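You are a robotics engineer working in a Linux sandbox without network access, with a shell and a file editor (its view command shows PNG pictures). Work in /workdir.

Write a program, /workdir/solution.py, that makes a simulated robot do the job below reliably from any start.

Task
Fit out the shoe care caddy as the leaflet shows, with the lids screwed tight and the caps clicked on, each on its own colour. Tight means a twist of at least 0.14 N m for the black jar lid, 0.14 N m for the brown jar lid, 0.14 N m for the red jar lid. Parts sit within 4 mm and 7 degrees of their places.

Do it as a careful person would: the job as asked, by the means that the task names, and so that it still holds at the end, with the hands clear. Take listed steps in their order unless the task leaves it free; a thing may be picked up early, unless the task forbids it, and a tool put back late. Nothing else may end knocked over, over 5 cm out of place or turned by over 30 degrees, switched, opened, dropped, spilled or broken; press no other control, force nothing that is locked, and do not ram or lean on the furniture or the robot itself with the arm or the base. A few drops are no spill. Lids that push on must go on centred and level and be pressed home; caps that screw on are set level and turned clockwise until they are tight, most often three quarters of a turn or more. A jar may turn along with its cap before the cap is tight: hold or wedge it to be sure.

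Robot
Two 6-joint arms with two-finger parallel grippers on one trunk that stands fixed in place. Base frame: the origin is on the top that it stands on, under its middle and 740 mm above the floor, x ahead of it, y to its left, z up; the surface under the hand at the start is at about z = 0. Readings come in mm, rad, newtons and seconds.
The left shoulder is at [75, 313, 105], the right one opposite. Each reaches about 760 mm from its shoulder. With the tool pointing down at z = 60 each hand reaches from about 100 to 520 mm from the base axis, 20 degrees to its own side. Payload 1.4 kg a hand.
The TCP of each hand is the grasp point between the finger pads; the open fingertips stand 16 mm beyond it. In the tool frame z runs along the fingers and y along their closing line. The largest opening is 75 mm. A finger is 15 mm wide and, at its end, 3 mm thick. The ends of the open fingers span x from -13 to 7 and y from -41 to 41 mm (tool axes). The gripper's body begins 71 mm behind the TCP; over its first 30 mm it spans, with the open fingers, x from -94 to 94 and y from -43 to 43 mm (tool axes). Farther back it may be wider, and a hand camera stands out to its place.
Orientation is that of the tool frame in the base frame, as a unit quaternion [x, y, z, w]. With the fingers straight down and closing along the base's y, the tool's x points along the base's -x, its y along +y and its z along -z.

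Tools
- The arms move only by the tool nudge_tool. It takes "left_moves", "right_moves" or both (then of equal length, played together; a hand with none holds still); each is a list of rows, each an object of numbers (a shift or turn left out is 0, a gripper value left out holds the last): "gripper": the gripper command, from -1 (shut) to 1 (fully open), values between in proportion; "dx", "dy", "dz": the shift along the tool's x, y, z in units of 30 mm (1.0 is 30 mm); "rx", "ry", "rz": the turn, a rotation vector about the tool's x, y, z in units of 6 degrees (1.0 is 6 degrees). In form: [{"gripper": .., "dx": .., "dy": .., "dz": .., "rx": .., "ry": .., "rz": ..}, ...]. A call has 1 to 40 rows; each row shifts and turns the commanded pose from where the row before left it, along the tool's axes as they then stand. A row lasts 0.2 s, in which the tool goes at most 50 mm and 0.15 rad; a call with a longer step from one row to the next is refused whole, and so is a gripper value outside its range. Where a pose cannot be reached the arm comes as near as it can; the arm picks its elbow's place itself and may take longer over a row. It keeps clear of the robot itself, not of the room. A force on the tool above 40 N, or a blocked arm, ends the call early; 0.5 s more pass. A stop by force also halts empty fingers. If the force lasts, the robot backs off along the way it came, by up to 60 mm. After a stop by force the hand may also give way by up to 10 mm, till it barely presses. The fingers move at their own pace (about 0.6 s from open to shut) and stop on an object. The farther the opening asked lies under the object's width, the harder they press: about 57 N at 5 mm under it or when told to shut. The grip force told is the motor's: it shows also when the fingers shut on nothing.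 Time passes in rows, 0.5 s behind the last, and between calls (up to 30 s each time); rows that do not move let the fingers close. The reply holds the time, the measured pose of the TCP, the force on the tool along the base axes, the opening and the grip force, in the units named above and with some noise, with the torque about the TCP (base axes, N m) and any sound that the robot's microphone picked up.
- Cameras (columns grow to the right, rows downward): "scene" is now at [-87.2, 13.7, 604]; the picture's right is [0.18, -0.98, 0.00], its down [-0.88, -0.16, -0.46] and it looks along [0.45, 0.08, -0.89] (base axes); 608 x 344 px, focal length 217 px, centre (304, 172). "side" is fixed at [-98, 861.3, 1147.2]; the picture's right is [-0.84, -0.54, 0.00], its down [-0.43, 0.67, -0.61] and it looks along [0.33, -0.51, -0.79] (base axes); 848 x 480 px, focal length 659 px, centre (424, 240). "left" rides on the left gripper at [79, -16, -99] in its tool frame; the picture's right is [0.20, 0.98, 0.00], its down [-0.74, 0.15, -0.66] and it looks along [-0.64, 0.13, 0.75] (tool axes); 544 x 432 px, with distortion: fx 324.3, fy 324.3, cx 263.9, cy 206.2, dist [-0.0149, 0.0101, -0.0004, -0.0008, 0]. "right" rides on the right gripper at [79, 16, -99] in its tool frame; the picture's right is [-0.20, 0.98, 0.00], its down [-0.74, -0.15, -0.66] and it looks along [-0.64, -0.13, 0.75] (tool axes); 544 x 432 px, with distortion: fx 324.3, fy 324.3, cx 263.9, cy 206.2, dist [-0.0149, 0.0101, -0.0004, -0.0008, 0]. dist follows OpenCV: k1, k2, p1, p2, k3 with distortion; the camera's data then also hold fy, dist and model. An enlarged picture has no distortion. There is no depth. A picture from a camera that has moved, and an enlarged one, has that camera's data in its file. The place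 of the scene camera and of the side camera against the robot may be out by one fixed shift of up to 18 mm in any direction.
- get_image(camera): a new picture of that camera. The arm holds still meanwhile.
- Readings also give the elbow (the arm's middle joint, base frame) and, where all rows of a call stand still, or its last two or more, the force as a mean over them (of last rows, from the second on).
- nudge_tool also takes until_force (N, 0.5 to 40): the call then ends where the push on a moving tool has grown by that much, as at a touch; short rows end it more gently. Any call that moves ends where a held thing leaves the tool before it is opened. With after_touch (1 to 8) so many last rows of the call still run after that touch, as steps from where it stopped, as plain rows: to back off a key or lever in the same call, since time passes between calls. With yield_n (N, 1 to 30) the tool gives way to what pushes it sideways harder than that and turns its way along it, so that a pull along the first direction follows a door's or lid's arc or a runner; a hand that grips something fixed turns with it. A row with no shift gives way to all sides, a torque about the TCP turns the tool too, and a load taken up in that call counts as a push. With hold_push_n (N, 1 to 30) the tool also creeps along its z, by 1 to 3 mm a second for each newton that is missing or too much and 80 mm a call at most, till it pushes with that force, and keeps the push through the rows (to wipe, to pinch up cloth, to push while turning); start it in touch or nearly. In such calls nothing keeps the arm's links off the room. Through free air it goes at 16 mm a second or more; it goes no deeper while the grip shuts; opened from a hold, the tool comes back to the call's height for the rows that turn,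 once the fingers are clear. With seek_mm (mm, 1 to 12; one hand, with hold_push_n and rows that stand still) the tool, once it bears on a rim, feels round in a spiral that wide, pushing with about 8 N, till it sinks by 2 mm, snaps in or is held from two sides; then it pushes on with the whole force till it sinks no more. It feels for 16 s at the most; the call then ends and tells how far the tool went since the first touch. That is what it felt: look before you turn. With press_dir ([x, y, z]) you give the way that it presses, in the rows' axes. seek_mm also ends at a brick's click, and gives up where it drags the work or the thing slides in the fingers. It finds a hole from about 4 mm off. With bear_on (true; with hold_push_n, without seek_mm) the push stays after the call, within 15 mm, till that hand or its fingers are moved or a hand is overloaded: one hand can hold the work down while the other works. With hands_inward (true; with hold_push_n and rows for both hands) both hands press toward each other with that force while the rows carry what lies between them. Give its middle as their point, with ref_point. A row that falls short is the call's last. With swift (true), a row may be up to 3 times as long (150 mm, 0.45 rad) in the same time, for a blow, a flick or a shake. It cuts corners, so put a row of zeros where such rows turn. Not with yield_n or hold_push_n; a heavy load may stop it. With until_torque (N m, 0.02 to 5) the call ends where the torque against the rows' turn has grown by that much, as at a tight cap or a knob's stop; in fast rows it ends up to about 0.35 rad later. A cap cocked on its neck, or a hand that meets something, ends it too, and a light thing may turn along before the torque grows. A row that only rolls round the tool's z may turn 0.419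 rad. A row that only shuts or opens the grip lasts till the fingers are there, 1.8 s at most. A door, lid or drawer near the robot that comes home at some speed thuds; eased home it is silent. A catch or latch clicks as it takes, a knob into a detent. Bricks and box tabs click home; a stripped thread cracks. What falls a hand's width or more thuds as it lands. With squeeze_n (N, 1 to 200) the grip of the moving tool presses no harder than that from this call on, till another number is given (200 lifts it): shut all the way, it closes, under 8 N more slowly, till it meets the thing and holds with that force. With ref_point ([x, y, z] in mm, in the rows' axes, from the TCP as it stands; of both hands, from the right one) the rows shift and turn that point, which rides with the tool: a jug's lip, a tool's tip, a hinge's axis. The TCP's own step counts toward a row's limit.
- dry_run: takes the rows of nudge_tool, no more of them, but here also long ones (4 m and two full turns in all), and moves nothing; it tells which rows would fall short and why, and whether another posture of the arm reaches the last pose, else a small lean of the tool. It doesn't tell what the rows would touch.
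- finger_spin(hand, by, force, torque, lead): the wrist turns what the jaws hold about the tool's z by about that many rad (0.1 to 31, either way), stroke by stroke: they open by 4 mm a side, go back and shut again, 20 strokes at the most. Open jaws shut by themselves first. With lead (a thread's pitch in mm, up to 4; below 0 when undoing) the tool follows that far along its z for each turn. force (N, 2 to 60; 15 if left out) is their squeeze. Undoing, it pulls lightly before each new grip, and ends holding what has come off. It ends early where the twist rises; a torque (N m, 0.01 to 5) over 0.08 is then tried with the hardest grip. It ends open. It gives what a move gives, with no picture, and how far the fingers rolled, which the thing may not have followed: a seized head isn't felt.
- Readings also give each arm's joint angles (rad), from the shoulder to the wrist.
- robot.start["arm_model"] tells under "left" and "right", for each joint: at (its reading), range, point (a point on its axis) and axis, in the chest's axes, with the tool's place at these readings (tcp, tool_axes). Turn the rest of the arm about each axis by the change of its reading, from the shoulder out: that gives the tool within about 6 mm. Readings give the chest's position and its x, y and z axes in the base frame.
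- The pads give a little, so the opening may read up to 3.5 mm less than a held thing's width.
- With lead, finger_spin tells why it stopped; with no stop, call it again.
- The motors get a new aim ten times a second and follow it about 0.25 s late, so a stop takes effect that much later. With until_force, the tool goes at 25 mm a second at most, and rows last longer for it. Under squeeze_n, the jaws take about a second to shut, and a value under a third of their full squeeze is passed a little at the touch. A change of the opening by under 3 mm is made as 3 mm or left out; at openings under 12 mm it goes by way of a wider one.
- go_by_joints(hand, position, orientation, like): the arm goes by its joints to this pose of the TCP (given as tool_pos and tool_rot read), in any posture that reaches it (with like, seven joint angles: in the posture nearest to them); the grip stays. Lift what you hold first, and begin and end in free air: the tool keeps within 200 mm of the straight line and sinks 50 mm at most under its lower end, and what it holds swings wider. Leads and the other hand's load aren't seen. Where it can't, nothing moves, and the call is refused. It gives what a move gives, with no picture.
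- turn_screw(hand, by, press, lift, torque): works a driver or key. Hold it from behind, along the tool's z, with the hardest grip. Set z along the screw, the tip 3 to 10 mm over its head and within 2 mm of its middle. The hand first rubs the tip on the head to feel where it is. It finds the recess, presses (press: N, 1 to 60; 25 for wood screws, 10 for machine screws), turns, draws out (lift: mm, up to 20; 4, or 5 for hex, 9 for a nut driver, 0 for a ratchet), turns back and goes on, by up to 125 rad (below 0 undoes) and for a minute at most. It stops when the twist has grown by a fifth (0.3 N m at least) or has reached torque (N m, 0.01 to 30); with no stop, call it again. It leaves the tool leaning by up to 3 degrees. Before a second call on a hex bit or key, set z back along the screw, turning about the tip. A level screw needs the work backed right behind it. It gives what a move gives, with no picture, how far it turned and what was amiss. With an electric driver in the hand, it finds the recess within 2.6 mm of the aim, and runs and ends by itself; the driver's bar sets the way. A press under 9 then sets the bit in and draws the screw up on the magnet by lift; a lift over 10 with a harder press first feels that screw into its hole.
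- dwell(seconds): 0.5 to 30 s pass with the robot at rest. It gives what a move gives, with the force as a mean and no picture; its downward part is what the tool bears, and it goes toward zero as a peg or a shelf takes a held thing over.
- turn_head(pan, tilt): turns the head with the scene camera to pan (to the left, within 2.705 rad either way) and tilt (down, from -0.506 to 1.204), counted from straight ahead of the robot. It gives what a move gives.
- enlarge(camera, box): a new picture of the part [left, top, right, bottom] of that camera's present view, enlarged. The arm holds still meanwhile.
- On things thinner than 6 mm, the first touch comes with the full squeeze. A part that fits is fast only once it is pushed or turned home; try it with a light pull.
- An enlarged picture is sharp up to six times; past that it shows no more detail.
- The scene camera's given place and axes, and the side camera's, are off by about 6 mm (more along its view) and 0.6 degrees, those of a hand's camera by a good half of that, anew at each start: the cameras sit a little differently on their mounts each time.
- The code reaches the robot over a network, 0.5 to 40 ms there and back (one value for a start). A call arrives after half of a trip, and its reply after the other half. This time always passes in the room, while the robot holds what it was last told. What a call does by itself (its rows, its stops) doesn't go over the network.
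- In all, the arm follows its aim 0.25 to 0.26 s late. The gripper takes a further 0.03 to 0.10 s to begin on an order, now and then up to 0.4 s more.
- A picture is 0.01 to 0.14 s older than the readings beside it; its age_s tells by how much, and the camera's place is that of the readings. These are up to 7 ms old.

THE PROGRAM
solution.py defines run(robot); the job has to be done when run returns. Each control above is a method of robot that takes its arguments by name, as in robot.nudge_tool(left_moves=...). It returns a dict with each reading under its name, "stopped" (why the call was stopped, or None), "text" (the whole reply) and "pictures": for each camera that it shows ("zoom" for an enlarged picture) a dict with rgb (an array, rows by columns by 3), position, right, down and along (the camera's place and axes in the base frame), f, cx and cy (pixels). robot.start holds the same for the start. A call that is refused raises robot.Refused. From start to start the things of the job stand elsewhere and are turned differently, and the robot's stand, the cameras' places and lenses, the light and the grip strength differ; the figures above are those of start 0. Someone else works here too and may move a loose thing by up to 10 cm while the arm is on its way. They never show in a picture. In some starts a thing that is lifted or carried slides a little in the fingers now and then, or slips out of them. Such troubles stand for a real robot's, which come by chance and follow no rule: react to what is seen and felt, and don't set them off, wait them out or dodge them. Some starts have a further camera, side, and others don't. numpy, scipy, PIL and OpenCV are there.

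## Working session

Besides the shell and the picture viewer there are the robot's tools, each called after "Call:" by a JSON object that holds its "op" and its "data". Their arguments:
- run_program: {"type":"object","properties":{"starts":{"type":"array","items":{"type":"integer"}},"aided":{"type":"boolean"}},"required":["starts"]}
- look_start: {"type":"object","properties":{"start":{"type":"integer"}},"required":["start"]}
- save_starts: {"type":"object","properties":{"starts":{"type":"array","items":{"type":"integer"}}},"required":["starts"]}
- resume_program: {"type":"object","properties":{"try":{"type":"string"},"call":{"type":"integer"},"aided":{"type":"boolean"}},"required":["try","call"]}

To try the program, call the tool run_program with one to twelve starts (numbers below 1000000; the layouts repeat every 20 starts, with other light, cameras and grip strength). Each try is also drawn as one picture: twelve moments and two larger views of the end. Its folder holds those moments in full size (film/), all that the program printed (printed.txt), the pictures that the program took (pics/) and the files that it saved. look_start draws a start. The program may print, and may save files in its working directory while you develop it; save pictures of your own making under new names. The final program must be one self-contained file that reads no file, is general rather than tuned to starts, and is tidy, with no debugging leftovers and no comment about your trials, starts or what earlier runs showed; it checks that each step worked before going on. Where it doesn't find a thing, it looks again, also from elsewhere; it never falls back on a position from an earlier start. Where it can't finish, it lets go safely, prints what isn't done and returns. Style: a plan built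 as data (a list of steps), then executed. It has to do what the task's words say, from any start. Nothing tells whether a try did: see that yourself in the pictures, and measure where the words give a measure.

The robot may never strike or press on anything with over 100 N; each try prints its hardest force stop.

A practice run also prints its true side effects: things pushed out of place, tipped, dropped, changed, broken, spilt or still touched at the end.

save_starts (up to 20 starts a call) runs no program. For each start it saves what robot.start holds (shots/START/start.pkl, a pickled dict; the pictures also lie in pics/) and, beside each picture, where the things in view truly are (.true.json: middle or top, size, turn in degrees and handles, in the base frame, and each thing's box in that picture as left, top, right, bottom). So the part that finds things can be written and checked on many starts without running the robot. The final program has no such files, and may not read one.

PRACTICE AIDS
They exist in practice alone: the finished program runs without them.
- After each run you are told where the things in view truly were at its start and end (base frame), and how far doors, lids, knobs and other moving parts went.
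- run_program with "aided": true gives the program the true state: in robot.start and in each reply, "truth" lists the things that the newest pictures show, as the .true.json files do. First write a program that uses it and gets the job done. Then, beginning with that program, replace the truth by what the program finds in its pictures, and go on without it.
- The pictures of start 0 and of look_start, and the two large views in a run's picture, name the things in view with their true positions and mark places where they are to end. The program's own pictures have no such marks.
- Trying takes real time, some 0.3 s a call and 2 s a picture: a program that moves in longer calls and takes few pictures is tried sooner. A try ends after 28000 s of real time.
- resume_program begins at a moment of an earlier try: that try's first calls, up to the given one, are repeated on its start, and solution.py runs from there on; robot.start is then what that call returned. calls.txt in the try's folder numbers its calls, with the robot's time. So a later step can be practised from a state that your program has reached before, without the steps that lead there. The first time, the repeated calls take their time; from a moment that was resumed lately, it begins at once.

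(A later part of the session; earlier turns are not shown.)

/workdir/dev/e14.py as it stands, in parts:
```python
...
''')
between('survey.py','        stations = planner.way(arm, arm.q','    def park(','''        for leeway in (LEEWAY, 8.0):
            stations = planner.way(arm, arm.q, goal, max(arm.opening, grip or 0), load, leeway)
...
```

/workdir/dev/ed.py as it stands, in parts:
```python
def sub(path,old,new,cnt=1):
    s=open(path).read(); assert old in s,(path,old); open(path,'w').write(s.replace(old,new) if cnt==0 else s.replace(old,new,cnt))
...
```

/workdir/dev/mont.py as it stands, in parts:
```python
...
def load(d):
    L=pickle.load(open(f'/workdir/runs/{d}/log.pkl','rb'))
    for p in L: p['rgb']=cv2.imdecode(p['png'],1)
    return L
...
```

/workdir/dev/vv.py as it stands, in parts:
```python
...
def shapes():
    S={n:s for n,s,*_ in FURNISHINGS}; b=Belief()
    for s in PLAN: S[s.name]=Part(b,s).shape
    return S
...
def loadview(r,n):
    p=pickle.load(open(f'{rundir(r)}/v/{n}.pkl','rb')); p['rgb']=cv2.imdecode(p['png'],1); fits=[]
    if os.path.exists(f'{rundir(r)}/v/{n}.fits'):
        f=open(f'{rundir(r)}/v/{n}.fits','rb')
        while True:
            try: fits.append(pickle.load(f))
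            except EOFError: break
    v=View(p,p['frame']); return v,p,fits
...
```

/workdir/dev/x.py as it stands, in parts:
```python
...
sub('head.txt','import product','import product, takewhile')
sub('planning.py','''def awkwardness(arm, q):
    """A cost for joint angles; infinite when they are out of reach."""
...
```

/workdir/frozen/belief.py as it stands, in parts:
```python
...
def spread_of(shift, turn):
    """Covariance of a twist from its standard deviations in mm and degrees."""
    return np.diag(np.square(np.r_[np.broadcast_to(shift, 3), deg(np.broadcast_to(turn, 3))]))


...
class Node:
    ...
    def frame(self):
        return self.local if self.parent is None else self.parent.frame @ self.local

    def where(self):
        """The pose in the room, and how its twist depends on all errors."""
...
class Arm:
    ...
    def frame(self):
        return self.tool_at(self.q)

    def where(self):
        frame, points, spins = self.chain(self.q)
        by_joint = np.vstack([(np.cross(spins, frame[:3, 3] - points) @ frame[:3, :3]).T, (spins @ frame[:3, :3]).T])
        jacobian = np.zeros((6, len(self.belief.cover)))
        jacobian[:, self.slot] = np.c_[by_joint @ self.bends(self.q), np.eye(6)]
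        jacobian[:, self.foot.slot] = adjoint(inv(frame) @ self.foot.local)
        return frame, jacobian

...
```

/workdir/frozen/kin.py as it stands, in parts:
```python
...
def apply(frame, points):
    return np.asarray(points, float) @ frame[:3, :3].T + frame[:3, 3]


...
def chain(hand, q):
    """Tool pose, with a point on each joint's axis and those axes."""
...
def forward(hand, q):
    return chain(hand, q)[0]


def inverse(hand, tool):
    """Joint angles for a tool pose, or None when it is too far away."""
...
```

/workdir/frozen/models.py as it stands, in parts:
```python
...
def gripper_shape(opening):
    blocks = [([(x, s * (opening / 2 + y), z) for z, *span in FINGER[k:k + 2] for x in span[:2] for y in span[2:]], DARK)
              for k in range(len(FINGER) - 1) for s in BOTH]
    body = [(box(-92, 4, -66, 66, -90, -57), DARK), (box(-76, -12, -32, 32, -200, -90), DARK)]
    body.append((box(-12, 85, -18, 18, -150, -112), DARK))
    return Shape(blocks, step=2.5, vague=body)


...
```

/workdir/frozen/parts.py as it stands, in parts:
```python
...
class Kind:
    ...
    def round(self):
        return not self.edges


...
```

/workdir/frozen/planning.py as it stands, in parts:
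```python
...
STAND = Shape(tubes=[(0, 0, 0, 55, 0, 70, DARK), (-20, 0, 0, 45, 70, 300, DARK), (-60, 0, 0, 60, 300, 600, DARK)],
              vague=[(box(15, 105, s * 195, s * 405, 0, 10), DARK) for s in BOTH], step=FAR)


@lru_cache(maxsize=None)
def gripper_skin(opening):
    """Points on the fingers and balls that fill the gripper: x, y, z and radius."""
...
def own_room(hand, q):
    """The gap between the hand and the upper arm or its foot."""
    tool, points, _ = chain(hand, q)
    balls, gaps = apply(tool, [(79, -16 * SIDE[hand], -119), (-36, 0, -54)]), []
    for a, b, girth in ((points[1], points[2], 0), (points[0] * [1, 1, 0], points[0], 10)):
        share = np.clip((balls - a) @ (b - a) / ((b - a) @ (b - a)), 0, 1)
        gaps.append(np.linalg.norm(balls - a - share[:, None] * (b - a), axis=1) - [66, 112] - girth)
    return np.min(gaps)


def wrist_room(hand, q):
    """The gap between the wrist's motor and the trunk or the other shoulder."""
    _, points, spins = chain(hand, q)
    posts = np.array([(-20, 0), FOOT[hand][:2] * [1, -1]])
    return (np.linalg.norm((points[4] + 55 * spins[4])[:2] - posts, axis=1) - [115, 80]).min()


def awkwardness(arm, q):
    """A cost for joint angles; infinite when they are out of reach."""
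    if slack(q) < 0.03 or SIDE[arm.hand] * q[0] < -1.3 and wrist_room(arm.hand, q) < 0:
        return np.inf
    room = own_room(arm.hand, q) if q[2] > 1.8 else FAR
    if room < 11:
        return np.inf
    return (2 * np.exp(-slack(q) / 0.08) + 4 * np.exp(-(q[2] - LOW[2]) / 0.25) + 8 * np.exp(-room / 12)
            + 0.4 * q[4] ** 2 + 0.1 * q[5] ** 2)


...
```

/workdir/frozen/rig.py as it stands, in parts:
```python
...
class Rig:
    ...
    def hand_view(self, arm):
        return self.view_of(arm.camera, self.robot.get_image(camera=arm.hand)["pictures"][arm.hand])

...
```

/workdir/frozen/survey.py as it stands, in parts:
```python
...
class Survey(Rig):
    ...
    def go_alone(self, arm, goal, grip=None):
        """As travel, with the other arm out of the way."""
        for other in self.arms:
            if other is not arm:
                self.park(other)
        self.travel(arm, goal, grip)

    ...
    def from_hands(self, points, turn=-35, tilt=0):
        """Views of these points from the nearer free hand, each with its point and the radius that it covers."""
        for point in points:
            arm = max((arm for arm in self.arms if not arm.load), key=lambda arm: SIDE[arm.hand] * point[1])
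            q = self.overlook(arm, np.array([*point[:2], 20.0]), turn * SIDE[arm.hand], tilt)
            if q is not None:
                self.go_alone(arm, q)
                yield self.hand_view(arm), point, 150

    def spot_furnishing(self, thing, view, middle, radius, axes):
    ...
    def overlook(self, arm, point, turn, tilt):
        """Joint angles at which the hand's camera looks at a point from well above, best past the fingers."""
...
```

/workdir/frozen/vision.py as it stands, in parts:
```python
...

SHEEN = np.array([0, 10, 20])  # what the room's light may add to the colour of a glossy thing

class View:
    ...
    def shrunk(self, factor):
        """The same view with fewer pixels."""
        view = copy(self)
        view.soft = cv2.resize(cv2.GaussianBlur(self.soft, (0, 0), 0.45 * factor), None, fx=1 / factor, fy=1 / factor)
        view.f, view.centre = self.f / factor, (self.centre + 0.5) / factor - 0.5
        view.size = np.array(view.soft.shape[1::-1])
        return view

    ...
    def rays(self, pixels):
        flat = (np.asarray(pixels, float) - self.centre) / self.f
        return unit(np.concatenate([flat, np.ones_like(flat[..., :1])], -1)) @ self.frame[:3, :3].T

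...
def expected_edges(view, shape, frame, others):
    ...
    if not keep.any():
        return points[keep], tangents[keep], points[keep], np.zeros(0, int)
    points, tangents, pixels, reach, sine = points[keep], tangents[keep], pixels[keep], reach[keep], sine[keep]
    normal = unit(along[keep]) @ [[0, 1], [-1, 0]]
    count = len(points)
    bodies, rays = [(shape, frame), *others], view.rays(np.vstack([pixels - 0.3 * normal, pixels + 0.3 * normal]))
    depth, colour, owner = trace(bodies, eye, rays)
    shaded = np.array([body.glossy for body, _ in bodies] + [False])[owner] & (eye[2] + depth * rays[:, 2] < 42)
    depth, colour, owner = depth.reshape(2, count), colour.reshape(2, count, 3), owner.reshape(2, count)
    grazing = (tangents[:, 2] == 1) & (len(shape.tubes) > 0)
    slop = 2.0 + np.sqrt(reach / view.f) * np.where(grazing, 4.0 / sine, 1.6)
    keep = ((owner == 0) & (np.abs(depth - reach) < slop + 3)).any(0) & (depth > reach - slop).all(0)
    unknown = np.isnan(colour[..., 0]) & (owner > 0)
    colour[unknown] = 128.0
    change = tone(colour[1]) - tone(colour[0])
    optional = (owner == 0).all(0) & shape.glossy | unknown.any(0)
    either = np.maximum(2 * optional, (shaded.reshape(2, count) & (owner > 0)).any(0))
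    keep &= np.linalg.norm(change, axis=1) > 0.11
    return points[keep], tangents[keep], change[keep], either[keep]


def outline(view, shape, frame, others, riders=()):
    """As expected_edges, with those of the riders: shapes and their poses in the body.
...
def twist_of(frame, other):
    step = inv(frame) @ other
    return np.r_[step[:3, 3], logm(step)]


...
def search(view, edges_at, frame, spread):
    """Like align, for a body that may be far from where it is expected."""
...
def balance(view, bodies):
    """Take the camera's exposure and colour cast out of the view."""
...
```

View /workdir/pics/m.png

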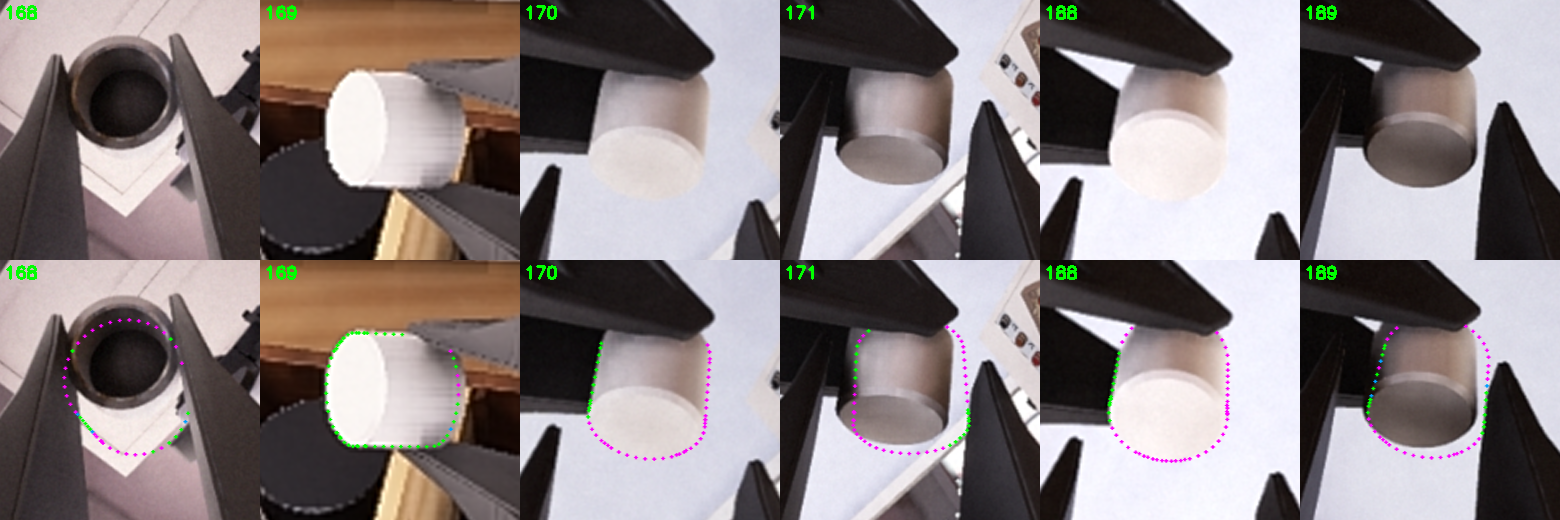

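```bash
cd /workdir/dev; grep -n "^def trace" -A32 solid.py; ./lg 047_start57 "done red lid" "done white bottle" "white bottle|TROUBLE|squeeze" 44 150 | grep -v "hunt\|weigh"
```

```text
147:def trace(bodies, eye, rays, flat=False):
148-    """Distance, expected colour and body number (-1: the table) along each ray.
149-    With flat, each face has either the colour of a top or that of a side."""
150-    depth = np.where(rays[:, 2] < -0.02, eye[2] / np.maximum(-rays[:, 2], 0.02), FAR / 2)
151-    colour = np.tile(TABLE_COLOUR, (len(rays), 1))
152-    owner = np.full(len(rays), -1)
153-    for number, (shape, frame) in enumerate(bodies):
154-        to = apply(frame, shape.middle) - eye
155-        near = np.nonzero(to @ to - np.maximum(rays @ to, 0) ** 2 < shape.radius ** 2)[0]
156-        if not len(near):
157-            continue
158-        t, normal, piece = shape.cast(apply(inv(frame), eye), rays[near] @ frame[:3, :3])
159-        first = t < depth[near]
160-        rows, lit = near[first], np.clip(normal[first] @ frame[2, :3], 0, 1)[:, None]
161-        depth[rows], owner[rows], lit = t[first], number, lit.round() if flat else lit
162-        colour[rows] = lit * shape.colours[piece[first], 0] + (1 - lit) * shape.colours[piece[first], 1]
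163-    return depth, colour, owner
rescue white bottle 0.0 [('right', (3.7), ([0., 0., 60.]), ([0.94, 0. , 0.34])), ('right', (3.9), ([0., 0., 60.]), ([0.87, 0. , 0.5])), ('right', (4.0
 fit v154 white bottle: share 0.97 n 77 blur 1.1 d [-1.3 -0.23 -0.16] [0.08 -0.06 0.03]
 fit v155 white bottle: share 1.00 n 68 blur 1.2 d [-0.67 -0. -0.11] [-0.05 0.03 0.03]
#560 r n=1 {'squeeze_n': 200} g=0.0 tool=[513.16 -217.27 20.8] F=[-0.9 -0.7 0.3] w=28.5 
 fit v156 white bottle: share 1.00 n 74 blur 2.0 d [-0.04 0.49 0.19] [0.04 0.23 0.01]
meeting white bottle cost 6.3 [253.49 23.17 218.58] [0.31 0.94 -0.12] taker [0.64 -0.73 -0.22] [0. 0. 60.] [0.34 0. -0.94]
 fit v157 white bottle: share 0.39 n 73 blur 0.3 d [-0.03 -0.08 0.02] [-0.04 0.03 -0.01]
 fit v157 white bottle: share 0.48 n 73 blur 5.8 d [-1.55 -1.22 1.91] [-0.03 1.77 0.05]
 fit v158 white bottle: share 0.93 n 87 blur 1.3 d [0.31 -0.13 -0.03] [0.08 0.04 0.04]
 fit v159 white bottle: share 0.09 n 99 blur 0.7 d [-0.41 -0.24 -0.3] [0.42 0.09 -0.04]
 fit v159 white bottle: share 0.43 n 100 blur 7.5 d [1.88 -1.33 -1.89] [0.77 -2.97 0.04]
TROUBLE white bottle the white bottle is not where it was
meeting white bottle cost 6.2 [268.51 -87.53 269.17] [0.54 0.81 -0.21] taker [0.46 -0.89 -0.01] [0. 0. 60.] [0.34 0. -0.94]
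 fit v167 white bottle: share 0.32 n 74 blur 0.3 d [0. -0.04 0.04] [-0.01 0.03 -0.]
 fit v167 white bottle: share 0.37 n 70 blur 5.8 d [0.14 0.24 2.17] [0.66 -0.17 0.]
 fit v168 white bottle: share 0.78 n 76 blur 1.2 d [0.75 0.49 -0.49] [0. 0.12 0.03]
 fit v169 white bottle: share 0.15 n 97 blur 0.7 d [-0.7 -0.33 -0.59] [0.62 0.12 -0.09]
 fit v169 white bottle: share 0.45 n 96 blur 7.4 d [1.58 -1.46 -1.16] [0.62 -2.53 0.01]
TROUBLE white bottle the white bottle is not where it was
meeting white bottle cost 4.6 [256.77 -59.92 301.05] [0.39 0.84 -0.38] taker [0.48 -0.86 -0.17] [0. 0. 60.] [0.34 0. -0.94]
 fit v177 white bottle: share 0.34 n 74 blur 0.3 d [0.01 -0.03 0.03] [0. 0.02 -0.]
 fit v177 white bottle: share 0.32 n 74 blur 5.8 d [0.2 0.35 1.29] [0.87 -0.29 0.]
 fit v178 white bottle: share 0.49 n 43 blur 1.2 d [0.13 0.29 -0.44] [0.02 0.05 0.]
 fit v178 white bottle: share 0.49 n 43 blur 3.9 d [-0.4 -0.01 -0.49] [-0.1 0.46 -0.]
 fit v179 white bottle: share 0.34 n 100 blur 0.7 d [-1.46 -0.91 -1.04] [0.62 0.01 -0.09]
 fit v179 white bottle: share 0.42 n 97 blur 7.2 d [1.28 -0.42 -1.15] [1.26 -2.27 0.02]
 fit v180 white bottle: share 0.12 n 107 blur 1.0 d [-0.07 0. -0.09] [0.03 0.02 0.]
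 fit v180 white bottle: share 0.40 n 110 blur 9.9 d [1.75 -0.8 -0.7] [0.89 -2.78 0.02]
TROUBLE white bottle the white bottle is not between the fingers
meeting white bottle cost 6.2 [277.39 70.85 273.63] [0.23 0.97 0.1] taker [0.74 -0.64 -0.19] [0. 0. 60.] [0.34 0. -0.94]
 fit v188 white bottle: share 0.20 n 74 blur 0.3 d [-0. -0.07 0.06] [-0.02 0.04 -0.01]
 fit v188 white bottle: share 0.27 n 74 blur 5.8 d [-1.6 -1.99 0.91] [-1.69 1.99 -0.]
 fit v189 white bottle: share 0.88 n 60 blur 1.1 d [1.14 0.39 -0.16] [0.01 0.04 0.04]
 fit v190 white bottle: share 0.08 n 99 blur 0.7 d [-0.14 -0.01 -0.18] [0.14 0.05 -0.]
 fit v190 white bottle: share 0.43 n 100 blur 7.5 d [1.88 -1.43 -1.56] [0.58 -3.01 0.03]
TROUBLE white bottle the white bottle is not where it was
meeting white bottle cost 4.6 [265.65 8.47 266.71] [0.34 0.79 -0.5] taker [0.53 -0.85 -0.03] [0. 0. 60.] [0.34 0. -0.94]
 fit v198 white bottle: share 0.46 n 67 blur 0.3 d [0.02 -0.09 0.04] [-0.05 0. -0.01]
 fit v198 white bottle: share 0.46 n 69 blur 5.4 d [0.46 0.54 -0.83] [1.06 -0.68 0.05]
 fit v199 white bottle: share 0.74 n 56 blur 1.0 d [0.27 -0.07 -0.01] [0.03 0.01 0.]
 fit v200 white bottle: share 0.07 n 99 blur 0.7 d [-0.02 -0.01 -0.03] [0.02 0. -0.]
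 fit v200 white bottle: share 0.43 n 100 blur 7.6 d [1.93 -1.92 -1.93] [0.55 -2.99 0.01]
TROUBLE white bottle the white bottle is not where it was
meeting white bottle cost 6.1 [221.93 29.95 216.82] [0.29 0.96 -0.01] taker [0.41 -0.62 -0.67] [0. 0. 60.] [0.34 0. -0.94]
```

```bash
cd /workdir/dev; sed -n 175,290p vision.py
```

```text
    best = np.clip((quality * np.exp(-0.7 * (offsets / reach) ** 2)).argmax(1), 1, len(offsets) - 2)
    row = np.arange(len(points))
    a, b, c = match[row, best - 1], match[row, best], match[row, best + 1]
    found = offsets[best] + 0.25 * np.clip((a - c) / np.minimum(a - 2 * b + c, -1e-6), -1, 1)
    return found, np.where(quality[row, best] > 0.25, quality[row, best], 0.0), jacobian


@dataclass
class Fit:
    """A body's pose as fitted in one view."""
    frame: np.ndarray
    information: np.ndarray
    share: float = 0.0  # of the expected edges that were found
    count: int = 0  # of the expected edges
    hits: int = 0  # of those found
    merit: float = 0.0  # the share, less a toll for lying far from the prior
    trust: float = 0.0
    good: bool = False


def align(sights, frame, prior, spread, reaches):
    """Fit a body's pose to its edges.  Each sight is a view with a function that gives the edges
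    there for a pose; spread is the covariance of the body's twist from the prior."""
    stiffness = np.linalg.inv(spread)
    information, share, edges, moved = np.zeros((6, 6)), 0.0, None, FAR
    for reach in reaches:
        if moved > 1.5:
            edges, moved = [(view, edges_at(frame)) for view, edges_at in sights], 0.0
        either = np.concatenate([seen[3] for _, seen in edges])
        if len(either) < 8:
            return Fit(frame, np.zeros((6, 6)))
        found, quality, jacobian = map(np.concatenate, zip(*(
            find_edges(view, frame, seen, reach) for view, seen in edges if len(seen[0]))))
        offset, step = twist_of(frame, prior), np.zeros(6)
        for scale in (0.6 * reach, 0.4 * reach, 0.25 * reach, 0.25 * reach):
            weight = quality / (1 + ((found - jacobian @ step) / scale) ** 2) ** 2
            weight /= (0.4 + 0.15 * reach) ** 2
            information = jacobian.T @ (weight[:, None] * jacobian)
            step = np.linalg.solve(information + stiffness, jacobian.T @ (weight * found) + stiffness @ offset)
        frame = nudged(frame, step)
        moved += np.abs(jacobian @ step).mean()
        hit = (quality > 0) & (np.abs(found - jacobian @ step) < 1.2)
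        share = float(hit.sum() / np.where(hit | (either < 2), 1, 0.4).sum())
    offset = twist_of(frame, prior)
    return Fit(frame, information, share, len(hit), hit.sum(), share - 0.007 * max(offset @ stiffness @ offset - 8, 0))


def slide(view, frame, edges, spread, count):
    """The best few poses from a coarse scan that shifts and bends the body's image."""
    points, tangents, expected, either = (e[::max(1, len(edges[0]) // 200)] for e in edges)
    pixels = view.project(apply(frame, points))
    flow = np.stack([view.project(apply(nudged(frame, 1e-3 * e), points)) - pixels for e in np.eye(6)], -1) * 1e3
    motion = flow.mean(0)
    cover = motion @ spread @ motion.T + np.eye(2)
    gain = spread @ motion.T @ np.linalg.inv(cover)
    root = np.linalg.cholesky(spread - gain @ motion @ spread + 1e-12 * np.eye(6))
    _, sizes, ways = np.linalg.svd((flow - motion).reshape(-1, 6) @ root / np.sqrt(len(points)), full_matrices=False)
    turns = min(3, int(sizes[0] / 2.5))
    radius = min(3.0 * np.sqrt(np.linalg.eigvalsh(cover)[-1]), 100.0)
    pitch = max(1.5, radius / 18)
    line = np.arange(-int(radius / pitch) - 1, int(radius / pitch) + 2) * pitch
    shifts = np.stack(np.meshgrid(line, line), -1)
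    cost = 0.004 * np.einsum("abi,ij,abj->ab", shifts, np.linalg.inv(cover), shifts)
    image = tone(cv2.GaussianBlur(view.soft, (0, 0), 0.45 * pitch))
    found = []
    for sigmas in np.linspace(-2.2, 2.2, 2 * turns + 1) * (turns > 0):
        bent = nudged(frame, sigmas * root @ ways[0])
        pixels, normal, _ = edge_geometry(view, bent, points, tangents)
        spots = (pixels + shifts[:, :, None]).astype(np.float32)
        half = (0.8 * pitch * normal).astype(np.float32)
        change = view.sample(spots + half, image) - view.sample(spots - half, image)
        match = agreement(change, expected, either) * np.sqrt(np.einsum("abki,abki->abk", change, change))
        score = np.tanh(match / faintest(expected)).mean(-1) - cost - 0.004 * sigmas ** 2
        found += [(score[a, b], bent, shifts[a, b])
                  for a, b in np.argwhere(score >= cv2.dilate(score, np.ones((3, 3))))]
    found.sort(key=lambda entry: -entry[0])
    return [nudged(bent, gain @ shift) for _, bent, shift in found[:count]]


def shake(view, frame, edges, spread, reach):
    """The pose nearby that puts most expected edges on real ones, by random search."""
    points, tangents, expected, either = (e[::max(1, len(edges[0]) // 400)] for e in edges)
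    pixels, normal, jacobian = edge_geometry(view, frame, points, tangents)
    offsets, _, match = edge_strength(view, pixels, normal, expected, either, reach)
    match = match.astype(np.float32)
    stiffness = np.linalg.inv(spread)
    cover = np.linalg.inv(stiffness + jacobian.T @ jacobian / len(points) / (0.25 * reach) ** 2)
    mean, random = np.zeros(6), np.random.default_rng(0)
    for blur in (3.0, 2.5, 2.0, 1.5, 1.0, 1.0):
        table = np.pad(cv2.GaussianBlur(match, (15, 1), blur), ((0, 0), (1, 1)))
        twists = mean + random.standard_normal((400, 6)) @ np.linalg.cholesky(cover).T
        column = np.clip(np.rint((twists @ jacobian.T - offsets[0]) * 2) + 1, 0, len(offsets) + 1)
        score = table[np.arange(len(points)), column.astype(int)].mean(1)
        score -= 0.002 * np.einsum("ki,ij,kj->k", twists, stiffness, twists)
        best = twists[np.argsort(-score)[:30]]
        mean, cover = best.mean(0), 0.75 * np.cov(best.T) + 0.2 * cover
    return nudged(frame, mean)


def search(view, edges_at, frame, spread):
    """Like align, for a body that may be far from where it is expected."""
    edges, best = edges_at(frame), Fit(frame, np.zeros((6, 6)))
    for start in slide(view, frame, edges, spread, 3) if len(edges[0]) >= 8 else []:
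        fit = align([(view, edges_at)], shake(view, start, edges, spread, 12), frame, spread, (5, 4, 3, 2, 2))
        best = max(best, fit, key=lambda entry: entry.merit)
        if best.merit > 0.8:
            break
    return best


def likeness(colours, colour):
    """Near 1 where a colour could be the given one in more or less light, or more vivid."""
    expected = np.log(np.asarray(colour, np.float32) + 25.0)
    ratio, tint = np.log(colours + 25.0) - expected, expected - expected.mean(-1, keepdims=True)
    shade = ratio.mean(-1, keepdims=True)
    vivid = np.clip((ratio * tint).sum(-1, keepdims=True) / ((tint * tint).sum(-1, keepdims=True) + 1e-6), 0, 0.3)
```

```bash
cd /workdir/dev; export OMP_NUM_THREADS=1; cat ed.py; cat > y3.py <<'E'
from ed import *
sub('planning.py', '''    """The gap between the hand and the upper arm or its foot."""
    tool, points, _ = chain(hand, q)
    balls, gaps = apply(tool, [(79, -16 * SIDE[hand], -119), (-36, 0, -54)]), []
    for a, b, girth in ((points[1], points[2], 0), (points[0] * [1, 1, 0], points[0], 10)):
        share = np.clip((balls - a) @ (b - a) / ((b - a) @ (b - a)), 0, 1)
        gaps.append(np.linalg.norm(balls - a - share[:, None] * (b - a), axis=1) - [66, 112] - girth)
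    return np.min(gaps)
''', '''    """The gap between the hand and its upper arm or the foot of either arm."""
    tool, points, _ = chain(hand, q)
    rods = np.vstack([np.r_[points[1], points[2], 66, 112], FEET])
    balls = apply(tool, [(79, -16 * SIDE[hand], -119), (-36, 0, -54)])[:, None] - rods[:, :3]
    spans = rods[:, 3:6] - rods[:, :3]
    shares = np.clip((balls * spans).sum(-1) / (spans * spans).sum(-1), 0, 1)
    return (np.linalg.norm(balls - shares[..., None] * spans, axis=-1) - rods[:, 6:].T).min()
''')
sub('planning.py', '''              vague=[(box(15, 105, s * 195, s * 405, 0, 10), DARK) for s in BOTH], step=FAR)
''', '''              vague=[(box(15, 105, s * 195, s * 405, 0, 10), DARK) for s in BOTH], step=FAR)
# Rods that fill the arms' feet: both ends, and how far the robot keeps a hand's camera and its gripper from them.
FEET = np.array([rod for s in BOTH for rod in ((60, s * 300, 0, 60, s * 300, 105, 76, 122),
                                               (60, s * 220, 10, 60, s * 380, 10, 90, 122))])
''')
sub('planning.py', '''if q[2] > 1.8 else FAR''', '''if q[2] > 1.8 or SIDE[arm.hand] * q[0] < -0.7 else FAR''')
E
python y3.py; cat > y4.py <<'E'
from job import *
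import pickle,glob,re
out=pickle.load(open(sorted(glob.glob('/workdir/runs/*/dry.pkl'))[-1],'rb'))
ok=[];bad=[]
for hand,line,text in out:
    m=re.search(r'fall short: row (\d+)[^(]*\(row \d+: ([^;]*);',text)
    k=int(m[1])-1 if m else len(line)
    ok+=[(hand,p) for p in line[:k]]
    if m and k>0: bad.append((hand,line[k],k,m[2]))
r=np.array([own_room(h,inverse(h,p)) for h,p in ok]); print('ok',np.percentile(r,[0,1,5,20]).round())
for h in ('left','right'):
    print(h,sorted((round(own_room(h,inverse(h,p))),w[-12:],p[:3,3].round().tolist()) for hh,p,k,w in bad if hh==h and k>3)[::-1][:9])
def springs(d):
    f=open(d+'/spring.pkl','rb'); L=[]
    while True:
        try: L.append(pickle.load(f))
        except EOFError: break
    return L
for r in ('047_start56','047_start58'):
    print(r,[(round(own_room(h,qc)),round(own_room(h,qa))) for h,qc,qa,Fo,M in springs('/workdir/runs/'+r)[-14:-6]])
for r in ('047_start50','047_start73','042_start33'):
  print(r,[(h,forward(h,qa)[:3,3].round().tolist(),round(own_room(h,qc)),round(own_room(h,qa))) for h,qc,qa,Fo,M in springs('/workdir/runs/'+r) if own_room(h,qa)<16][:12])
for d in sorted(glob.glob('/workdir/runs/04[37]_start*')):
    L=springs(d); print(d[-2:],round(min(own_room(h,qa) for h,qc,qa,Fo,M in L)),end=' | ')
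E
python y4.py; grep -n "out of reach" ../runs/047_start73/log.txt | cut -c1-330
```

```text
def sub(path,old,new,cnt=1):
    s=open(path).read(); assert old in s,(path,old); open(path,'w').write(s.replace(old,new) if cnt==0 else s.replace(old,new,cnt))
def between(path,a,b,new):
    s=open(path).read(); i=s.index(a); j=len(s) if b is None else s.index(b,i); open(path,'w').write(s[:i]+new+s[j:])
ok [-19.  -3.  10.  36.]
left [(147, "robot's body", [103.0, -19.0, 130.0]), (146, "robot's body", [44.0, -9.0, 106.0]), (141, "robot's body", [70.0, -2.0, 100.0]), (138, "robot's body", [73.0, 8.0, 94.0]), (127, "robot's body", [15.0, 35.0, 100.0]), (108, "robot's body", [65.0, 3.0, 69.0]), (96, "robot's body", [97.0, -15.0, 28.0]), (94, "robot's body", [115.0, 2.0, 60.0]), (93, "robot's body", [66.0, 15.0, 46.0])]
right [(147, "robot's body", [52.0, 15.0, 105.0]), (131, "robot's body", [115.0, 29.0, 102.0]), (128, "robot's body", [86.0, 16.0, 103.0]), (122, "robot's body", [119.0, 58.0, 126.0]), (116, "robot's body", [79.0, 72.0, 137.0]), (114, "robot's body", [120.0, 39.0, 84.0]), (113, "robot's body", [110.0, 41.0, 113.0]), (110, "robot's body", [107.0, 22.0, 57.0]), (106, "robot's body", [86.0, 29.0, 76.0])]
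047_start56 [(26, 45), (25, 45), (6, -7), (-1, -1), (30, 44), (28, 45), (-4, -6), (-1, -4)]
047_start58 [(57, 50), (-7, 3), (7, 7), (51, 47), (48, 47), (-13, -1), (6, -1), (-1, -1)]
047_start50 [('left', [161.0, -271.0, 86.0], -21, -18)]
047_start73 [('left', [276.0, 365.0, 97.0], -2, 5), ('left', [274.0, 367.0, 98.0], 0, 5), ('left', [277.0, 364.0, 97.0], 0, 6), ('left', [266.0, 362.0, 97.0], -6, -1), ('left', [265.0, 362.0, 96.0], -6, -2), ('left', [265.0, 358.0, 96.0], -6, -3), ('left', [252.0, 360.0, 98.0], -6, -9), ('left', [254.0, 359.0, 97.0], -12, -10)]
042_start33 []
40 96 | 41 42 | 42 91 | 43 28 | 44 30 | 45 4 | 47 69 | 48 62 | 51 47 | 53 11 | 49 62 | 50 -18 | 52 -21 | 54 74 | 55 -4 | 56 -8 | 57 52 | 58 -1 | 59 35 | 61 43 | 64 26 | 73 -10 | 2077:#781 t=1479.5 l nudge n=2   tool=[255.06 355.3  100.71] F=[-0.5  0.4  1. ] M=[-0.03 -0.01 -0.04] w=31.7 ff=0.0  left hand out of reach, approached as far as the arm can: row 2 (row 2: the arm would meet the robot's body; short by 3.0 mm and 0.017 rad)
```

```bash
cd /workdir/dev; export OMP_NUM_THREADS=1; cat > y4.py <<'E'
from job import *
import pickle,glob,re
out=pickle.load(open(sorted(glob.glob('/workdir/runs/*/dry.pkl'))[-1],'rb'))
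ok=[];bad=[]
for hand,line,text in out:
    m=re.search(r'fall short: row (\d+)[^(]*\(row \d+: ([^;]*);',text)
    k=int(m[1])-1 if m else len(line)
    ok+=[(hand,p) for p in line[:k]]
    if m and k>3: bad.append((hand,line[k],k,m[2]))
def seg(b,a,c):
    a,c=np.array(a,float),np.array(c,float); t=np.clip((b-a)@(c-a)/((c-a)@(c-a)),0,1); return np.linalg.norm(b-a-t*(c-a))
def f(h,p):
    B=apply(p,[(79,-16*SIDE[h],-119),(-36,0,-54),(0,0,0)]); return [seg(b,(-20,0,0),(-20,0,300)) for b in B]
print('ok min',np.min([f(h,p) for h,p in ok],0).round())
rows=[(np.round(f(h,p)).tolist(),round(own_room(h,inverse(h,p))),round(wrist_room(h,inverse(h,p))),w[-10:]) for h,p,k,w in bad if own_room(h,inverse(h,p))>8]
for r in sorted(rows): print(r,end=' ')
def springs(d):
    f=open(d+'/spring.pkl','rb'); L=[]
    while True:
        try: L.append(pickle.load(f))
        except EOFError: break
    return L
print()
for r in ('047_start52','047_start55','043_start45','043_start53'):
  print(r,[(h,forward(h,qa)[:3,3].round().tolist(),apply(forward(h,qa),(79,-16*SIDE[h],-119)).round().tolist(),round(own_room(h,qc)),round(own_room(h,qa))) for h,qc,qa,Fo,M in springs('/workdir/runs/'+r) if own_room(h,qa)<12][:3])
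for d in sorted(glob.glob('/workdir/runs/04[37]_start*')):
    L=springs(d); print(d[-2:],np.min([f(h,forward(h,qc)) for h,qc,qa,Fo,M in L],0).round(),end=' | ')
E
python y4.py | cut -c1-4000
```

```text
ok min [21. 71. 57.]
([1.0, 128.0, 107.0], 95, 22, "bot's body") ([8.0, 139.0, 138.0], 73, 8, "bot's body") ([10.0, 134.0, 107.0], 128, 38, "bot's body") ([11.0, 123.0, 84.0], 35, 63, "bot's body") ([12.0, 116.0, 93.0], 138, 0, "bot's body") ([12.0, 136.0, 110.0], 106, 39, "bot's body") ([14.0, 138.0, 149.0], 76, -15, "bot's body") ([23.0, 113.0, 94.0], 68, 26, "bot's body") ([24.0, 138.0, 125.0], 147, 17, "bot's body") ([26.0, 146.0, 151.0], 122, 2, "bot's body") ([27.0, 107.0, 76.0], 38, 34, "bot's body") ([27.0, 137.0, 129.0], 110, 5, "bot's body") ([28.0, 116.0, 122.0], 116, -10, "bot's body") ([31.0, 117.0, 90.0], 141, 12, "bot's body") ([32.0, 157.0, 145.0], 114, 32, "bot's body") ([33.0, 101.0, 76.0], 49, 20, "bot's body") ([33.0, 109.0, 111.0], 76, -26, "bot's body") ([34.0, 91.0, 66.0], 53, 21, "bot's body") ([34.0, 139.0, 110.0], 61, 60, "bot's body") ([35.0, 91.0, 62.0], 102, 3, "bot's body") ([36.0, 108.0, 114.0], 100, -45, "bot's body") ([37.0, 123.0, 138.0], 131, -53, "bot's body") ([37.0, 170.0, 166.0], 35, 50, "bot's body") ([40.0, 144.0, 145.0], 77, 7, "bot's body") ([42.0, 120.0, 80.0], 49, 5, "bot's body") ([43.0, 109.0, 72.0], 22, 68, "bot's body") ([45.0, 173.0, 155.0], 89, 31, "bot's body") ([54.0, 115.0, 112.0], 58, -17, "bot's body") ([54.0, 156.0, 175.0], 96, 0, "bot's body") ([55.0, 79.0, 79.0], 69, -46, "bot's body") ([56.0, 116.0, 83.0], 58, 52, "bot's body") ([58.0, 109.0, 87.0], 93, 41, "bot's body") ([64.0, 193.0, 184.0], 15, 59, "bot's body") ([65.0, 77.0, 59.0], 91, -18, "bot's body") ([68.0, 70.0, 40.0], 73, 18, "bot's body") ([78.0, 114.0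, 80.0], 75, 51, "bot's body") ([79.0, 133.0, 156.0], 103, -4, "bot's body") ([85.0, 110.0, 90.0], 47, 45, "bot's body") ([92.0, 112.0, 116.0], 62, -39, "bot's body") ([102.0, 77.0, 66.0], 87, 10, "bot's body") ([117.0, 58.0, 98.0], 104, -29, "bot's body") ([125.0, 63.0, 74.0], 80, -10, "bot's body") ([128.0, 254.0, 239.0], 9, 34, "bot's body") ([134.0, 47.0, 50.0], 127, -91, "bot's body") ([139.0, 85.0, 84.0], 55, -40, "bot's body") ([140.0, 87.0, 101.0], 61, 25, "bot's body") ([142.0, 90.0, 88.0], 76, -2, "bot's body") ([142.0, 261.0, 252.0], 12, 26, "bot's body") ([147.0, 75.0, 79.0], 90, 14, "bot's body") ([151.0, 63.0, 66.0], 65, -9, "bot's body") ([154.0, 77.0, 106.0], 65, 4, "bot's body") ([160.0, 110.0, 135.0], 94, 11, "bot's body") ([164.0, 44.0, 74.0], 147, -46, "bot's body") ([171.0, 93.0, 89.0], 62, 34, "bot's body") ([172.0, 85.0, 122.0], 79, -4, "bot's body") ([179.0, 65.0, 71.0], 102, 18, "bot's body") ([181.0, 94.0, 136.0], 113, -26, "bot's body") ([185.0, 59.0, 65.0], 146, -2, "bot's body") ([186.0, 88.0, 78.0], 17, 9, "bot's body") ([186.0, 99.0, 92.0], 34, 34, "bot's body") ([198.0, 84.0, 85.0], 108, 20, "bot's body") ([203.0, 112.0, 117.0], 56, 52, "bot's body") ([214.0, 121.0, 118.0], 96, 62, "bot's body") ([216.0, 102.0, 108.0], 74, 56, "bot's body") ([246.0, 174.0, 178.0], 20, 47, "bot's body") ([386.0, 326.0, 342.0], 9, 234, "bot's body") 
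047_start52 [('left', [164.0, -278.0, 56.0], [223.0, -157.0, 108.0], -21, -21)]
047_start55 [('left', [196.0, -308.0, 53.0], [193.0, -167.0, 79.0], -5, -4)]
043_start45 [('left', [174.0, 187.0, 62.0], [211.0, 215.0, 198.0], -13, 5), ('left', [172.0, 186.0, 60.0], [208.0, 217.0, 196.0], -18, 4), ('left', [174.0, 187.0, 62.0], [210.0, 218.0, 197.0], -15, 6)]
043_start53 [('right', [125.0, 126.0, 62.0], [178.0, 70.0, 184.0], 12, 11)]
40 [179. 242. 234.] | 41 [107. 143. 145.] | 42 [150. 167. 171.] | 43 [150. 170. 164.] | 44 [165. 260. 242.] | 45 [ 71. 185. 186.] | 47 [190. 154. 174.] | 48 [ 85. 216. 203.] | 51 [120. 173. 169.] | 53 [141. 181. 189.] | 49 [140. 253. 239.] | 50 [158. 173. 189.] | 52 [168. 275. 266.] | 54 [135. 147. 168.] | 55 [111. 166. 171.] | 56 [115. 212. 239.] | 57 [148. 214. 212.] | 58 [130. 218. 233.] | 59 [ 95. 191. 179.] | 61 [110. 142. 139.] | 64 [122. 196. 189.] | 73 [ 92. 207. 194.] | 
```

```bash
cd /workdir/dev; export OMP_NUM_THREADS=1; cat > y3.py <<'E'
from ed import *
# either arm may look
sub('survey.py', '''        """Views of these points from the nearer free hand, each with its point and the radius that it covers."""
        for point in points:
            arm = max((arm for arm in self.arms if not arm.load), key=lambda arm: SIDE[arm.hand] * point[1])
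            q = self.overlook(arm, np.array([*point[:2], 20.0]), turn * SIDE[arm.hand], tilt)
            if q is not None:
                self.go_alone(arm, q)
                yield self.hand_view(arm), point, 150
''', '''        """Views of these points from a free hand, best the nearer, each with its point and the radius that it covers."""
        for point in points:
            for arm in sorted((arm for arm in self.arms if not arm.load), key=lambda arm: -SIDE[arm.hand] * point[1]):
                q = self.overlook(arm, np.array([*point[:2], 20.0]), turn * SIDE[arm.hand], tilt)
                if q is not None:
                    self.go_alone(arm, q)
                    yield self.hand_view(arm), point, 150
                    break
''')
# what lies beyond the table is unknown
sub('vision.py', '''    depth, colour, owner = depth.reshape(2, count), colour.reshape(2, count, 3), owner.reshape(2, count)
''', '''    beyond = (np.abs(eye[:2] + depth[:, None] * rays[:, :2] - TABLE[0]) > TABLE[1]).any(1).reshape(2, count)
    depth, colour, owner = depth.reshape(2, count), colour.reshape(2, count, 3), owner.reshape(2, count)
''')
sub('vision.py', '''    unknown = np.isnan(colour[..., 0]) & (owner > 0)
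''', '''    unknown = np.where(owner < 0, beyond, np.isnan(colour[..., 0]) & (owner > 0))
''')
sub('vision.py', '''SHEEN = np''', '''TABLE = (350, 0), (400, 850)  # the middle and the half size of the part of the table that is sure to be there
SHEEN = np''')
E
python y3.py; cat > y5.py <<'E'
from vv import *
def test(r,n,name):
    v,p,fits=loadview(r,n); S=shapes()
    B=[(S[k],f) for k,f in p['things'].items() if k!=name]+[(gripper_shape(round(o)),f) for h,(f,o,_) in p['arms'].items()]
    balance(v,B); fr=p['things'][name]
    sc=v.f/np.linalg.norm(fr[:3,3]-v.frame[:3,3]); v=v.shrunk(sc/2.2) if sc>2.64 else v
    f=search(v,lambda place:outline(v,S[name],place,B),fr,spread_of(3,3))
    print(r[-2:],n,round(f.share,2),f.count,(twist_of(fr,f.frame)*[1,1,1,57,57,57]).round(1))
for n in (168,170,171,179,180,188,189,197,198): test('047_start61',n,'white cap')
for n in (157,159,169,179,180): test('047_start57',n,'white bottle')
E
python y5.py; python crop.py 047_start57 "[157,159,169,179,180]" "white bottle" 70; ls ../runs/047_start52/ck | tr '\n' ' '; cat u3.py
```

```text
61 168 0.87 31 [-0.4  0.1  3.1  1.  -0.9 -0. ]
61 170 0.63 52 [-2.2 -0.7 -1.5  0.6 -1.5  0. ]
61 171 0.9 52 [-0.7 -1.8  1.1  1.6 -1.3  0. ]
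61 179 0.71 54 [-1.1 -1.3  0.   0.6 -1.9 -0. ]
61 180 0.9 49 [-1.4 -0.5  0.5  1.1 -1.7 -0. ]
61 188 0.56 61 [-1.1 -0.7  1.2  0.8 -1.2  0. ]
61 189 0.87 55 [ 0.8 -0.4  0.4  0.8 -1.1 -0.1]
61 197 0.6 55 [ 1.1  1.8 -0.2 -0.  -1.1 -0. ]
61 198 0.92 55 [ 1.7 -1.2  2.1  0.2 -0.8 -0. ]
57 157 0.92 70 [-0.3 -0.7  0.4 -0.3  0.3  0. ]
57 159 0.79 101 [ 0.2 -1.1 -7.1  1.3 -2.   0. ]
57 169 0.92 95 [-4.1  0.9 -1.9  0.5 -0.6  0. ]
57 179 0.93 97 [-2.9  0.9 -3.6  0.7 -1.1  0. ]
57 180 0.91 109 [-1.5 -1.4 -1.6  0.7 -1.7  0. ]
107.pkl 127.pkl 149.pkl 172.pkl 318.pkl 35.pkl 425.pkl 524.pkl 545.pkl 568.pkl 59.pkl 595.pkl 619.pkl 643.pkl 667.pkl 689.pkl 714.pkl 83.pkl from offl import *
import sys,time
j=job_at(sys.argv[1],int(sys.argv[2])); p=j.things[sys.argv[3]]
D.on=False
for n,t in j.things.items():
    if t.parent is None or not t.placed: print(n,t.known,t.frame[:3,3],t.frame[2,:3], np.degrees(np.arctan2(t.frame[1,0],t.frame[0,0])).round())
print(p.frame,p.parent)
print('spots',[s[:3,3] for s in j.spots(p)])
goal=j.seat_site(p); st=j.standing_sites(p)
pl=j.planner(p,2.0); start=Site(p.parent,p.frame,pl.rise(),WIDE)
for arm in j.arms:
  for c,h in holds(p,True):
    s=pl.stance(arm,h,start) if not isinstance(p.parent,Arm) else None
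    if s:
        r=[pl.stance(arm,h,x) for x in [goal]+st]
        print(arm.hand,round(c,1),inv(h)[:3,2],round(s.cost,1),[x and round(x.cost,1) for x in r])
```

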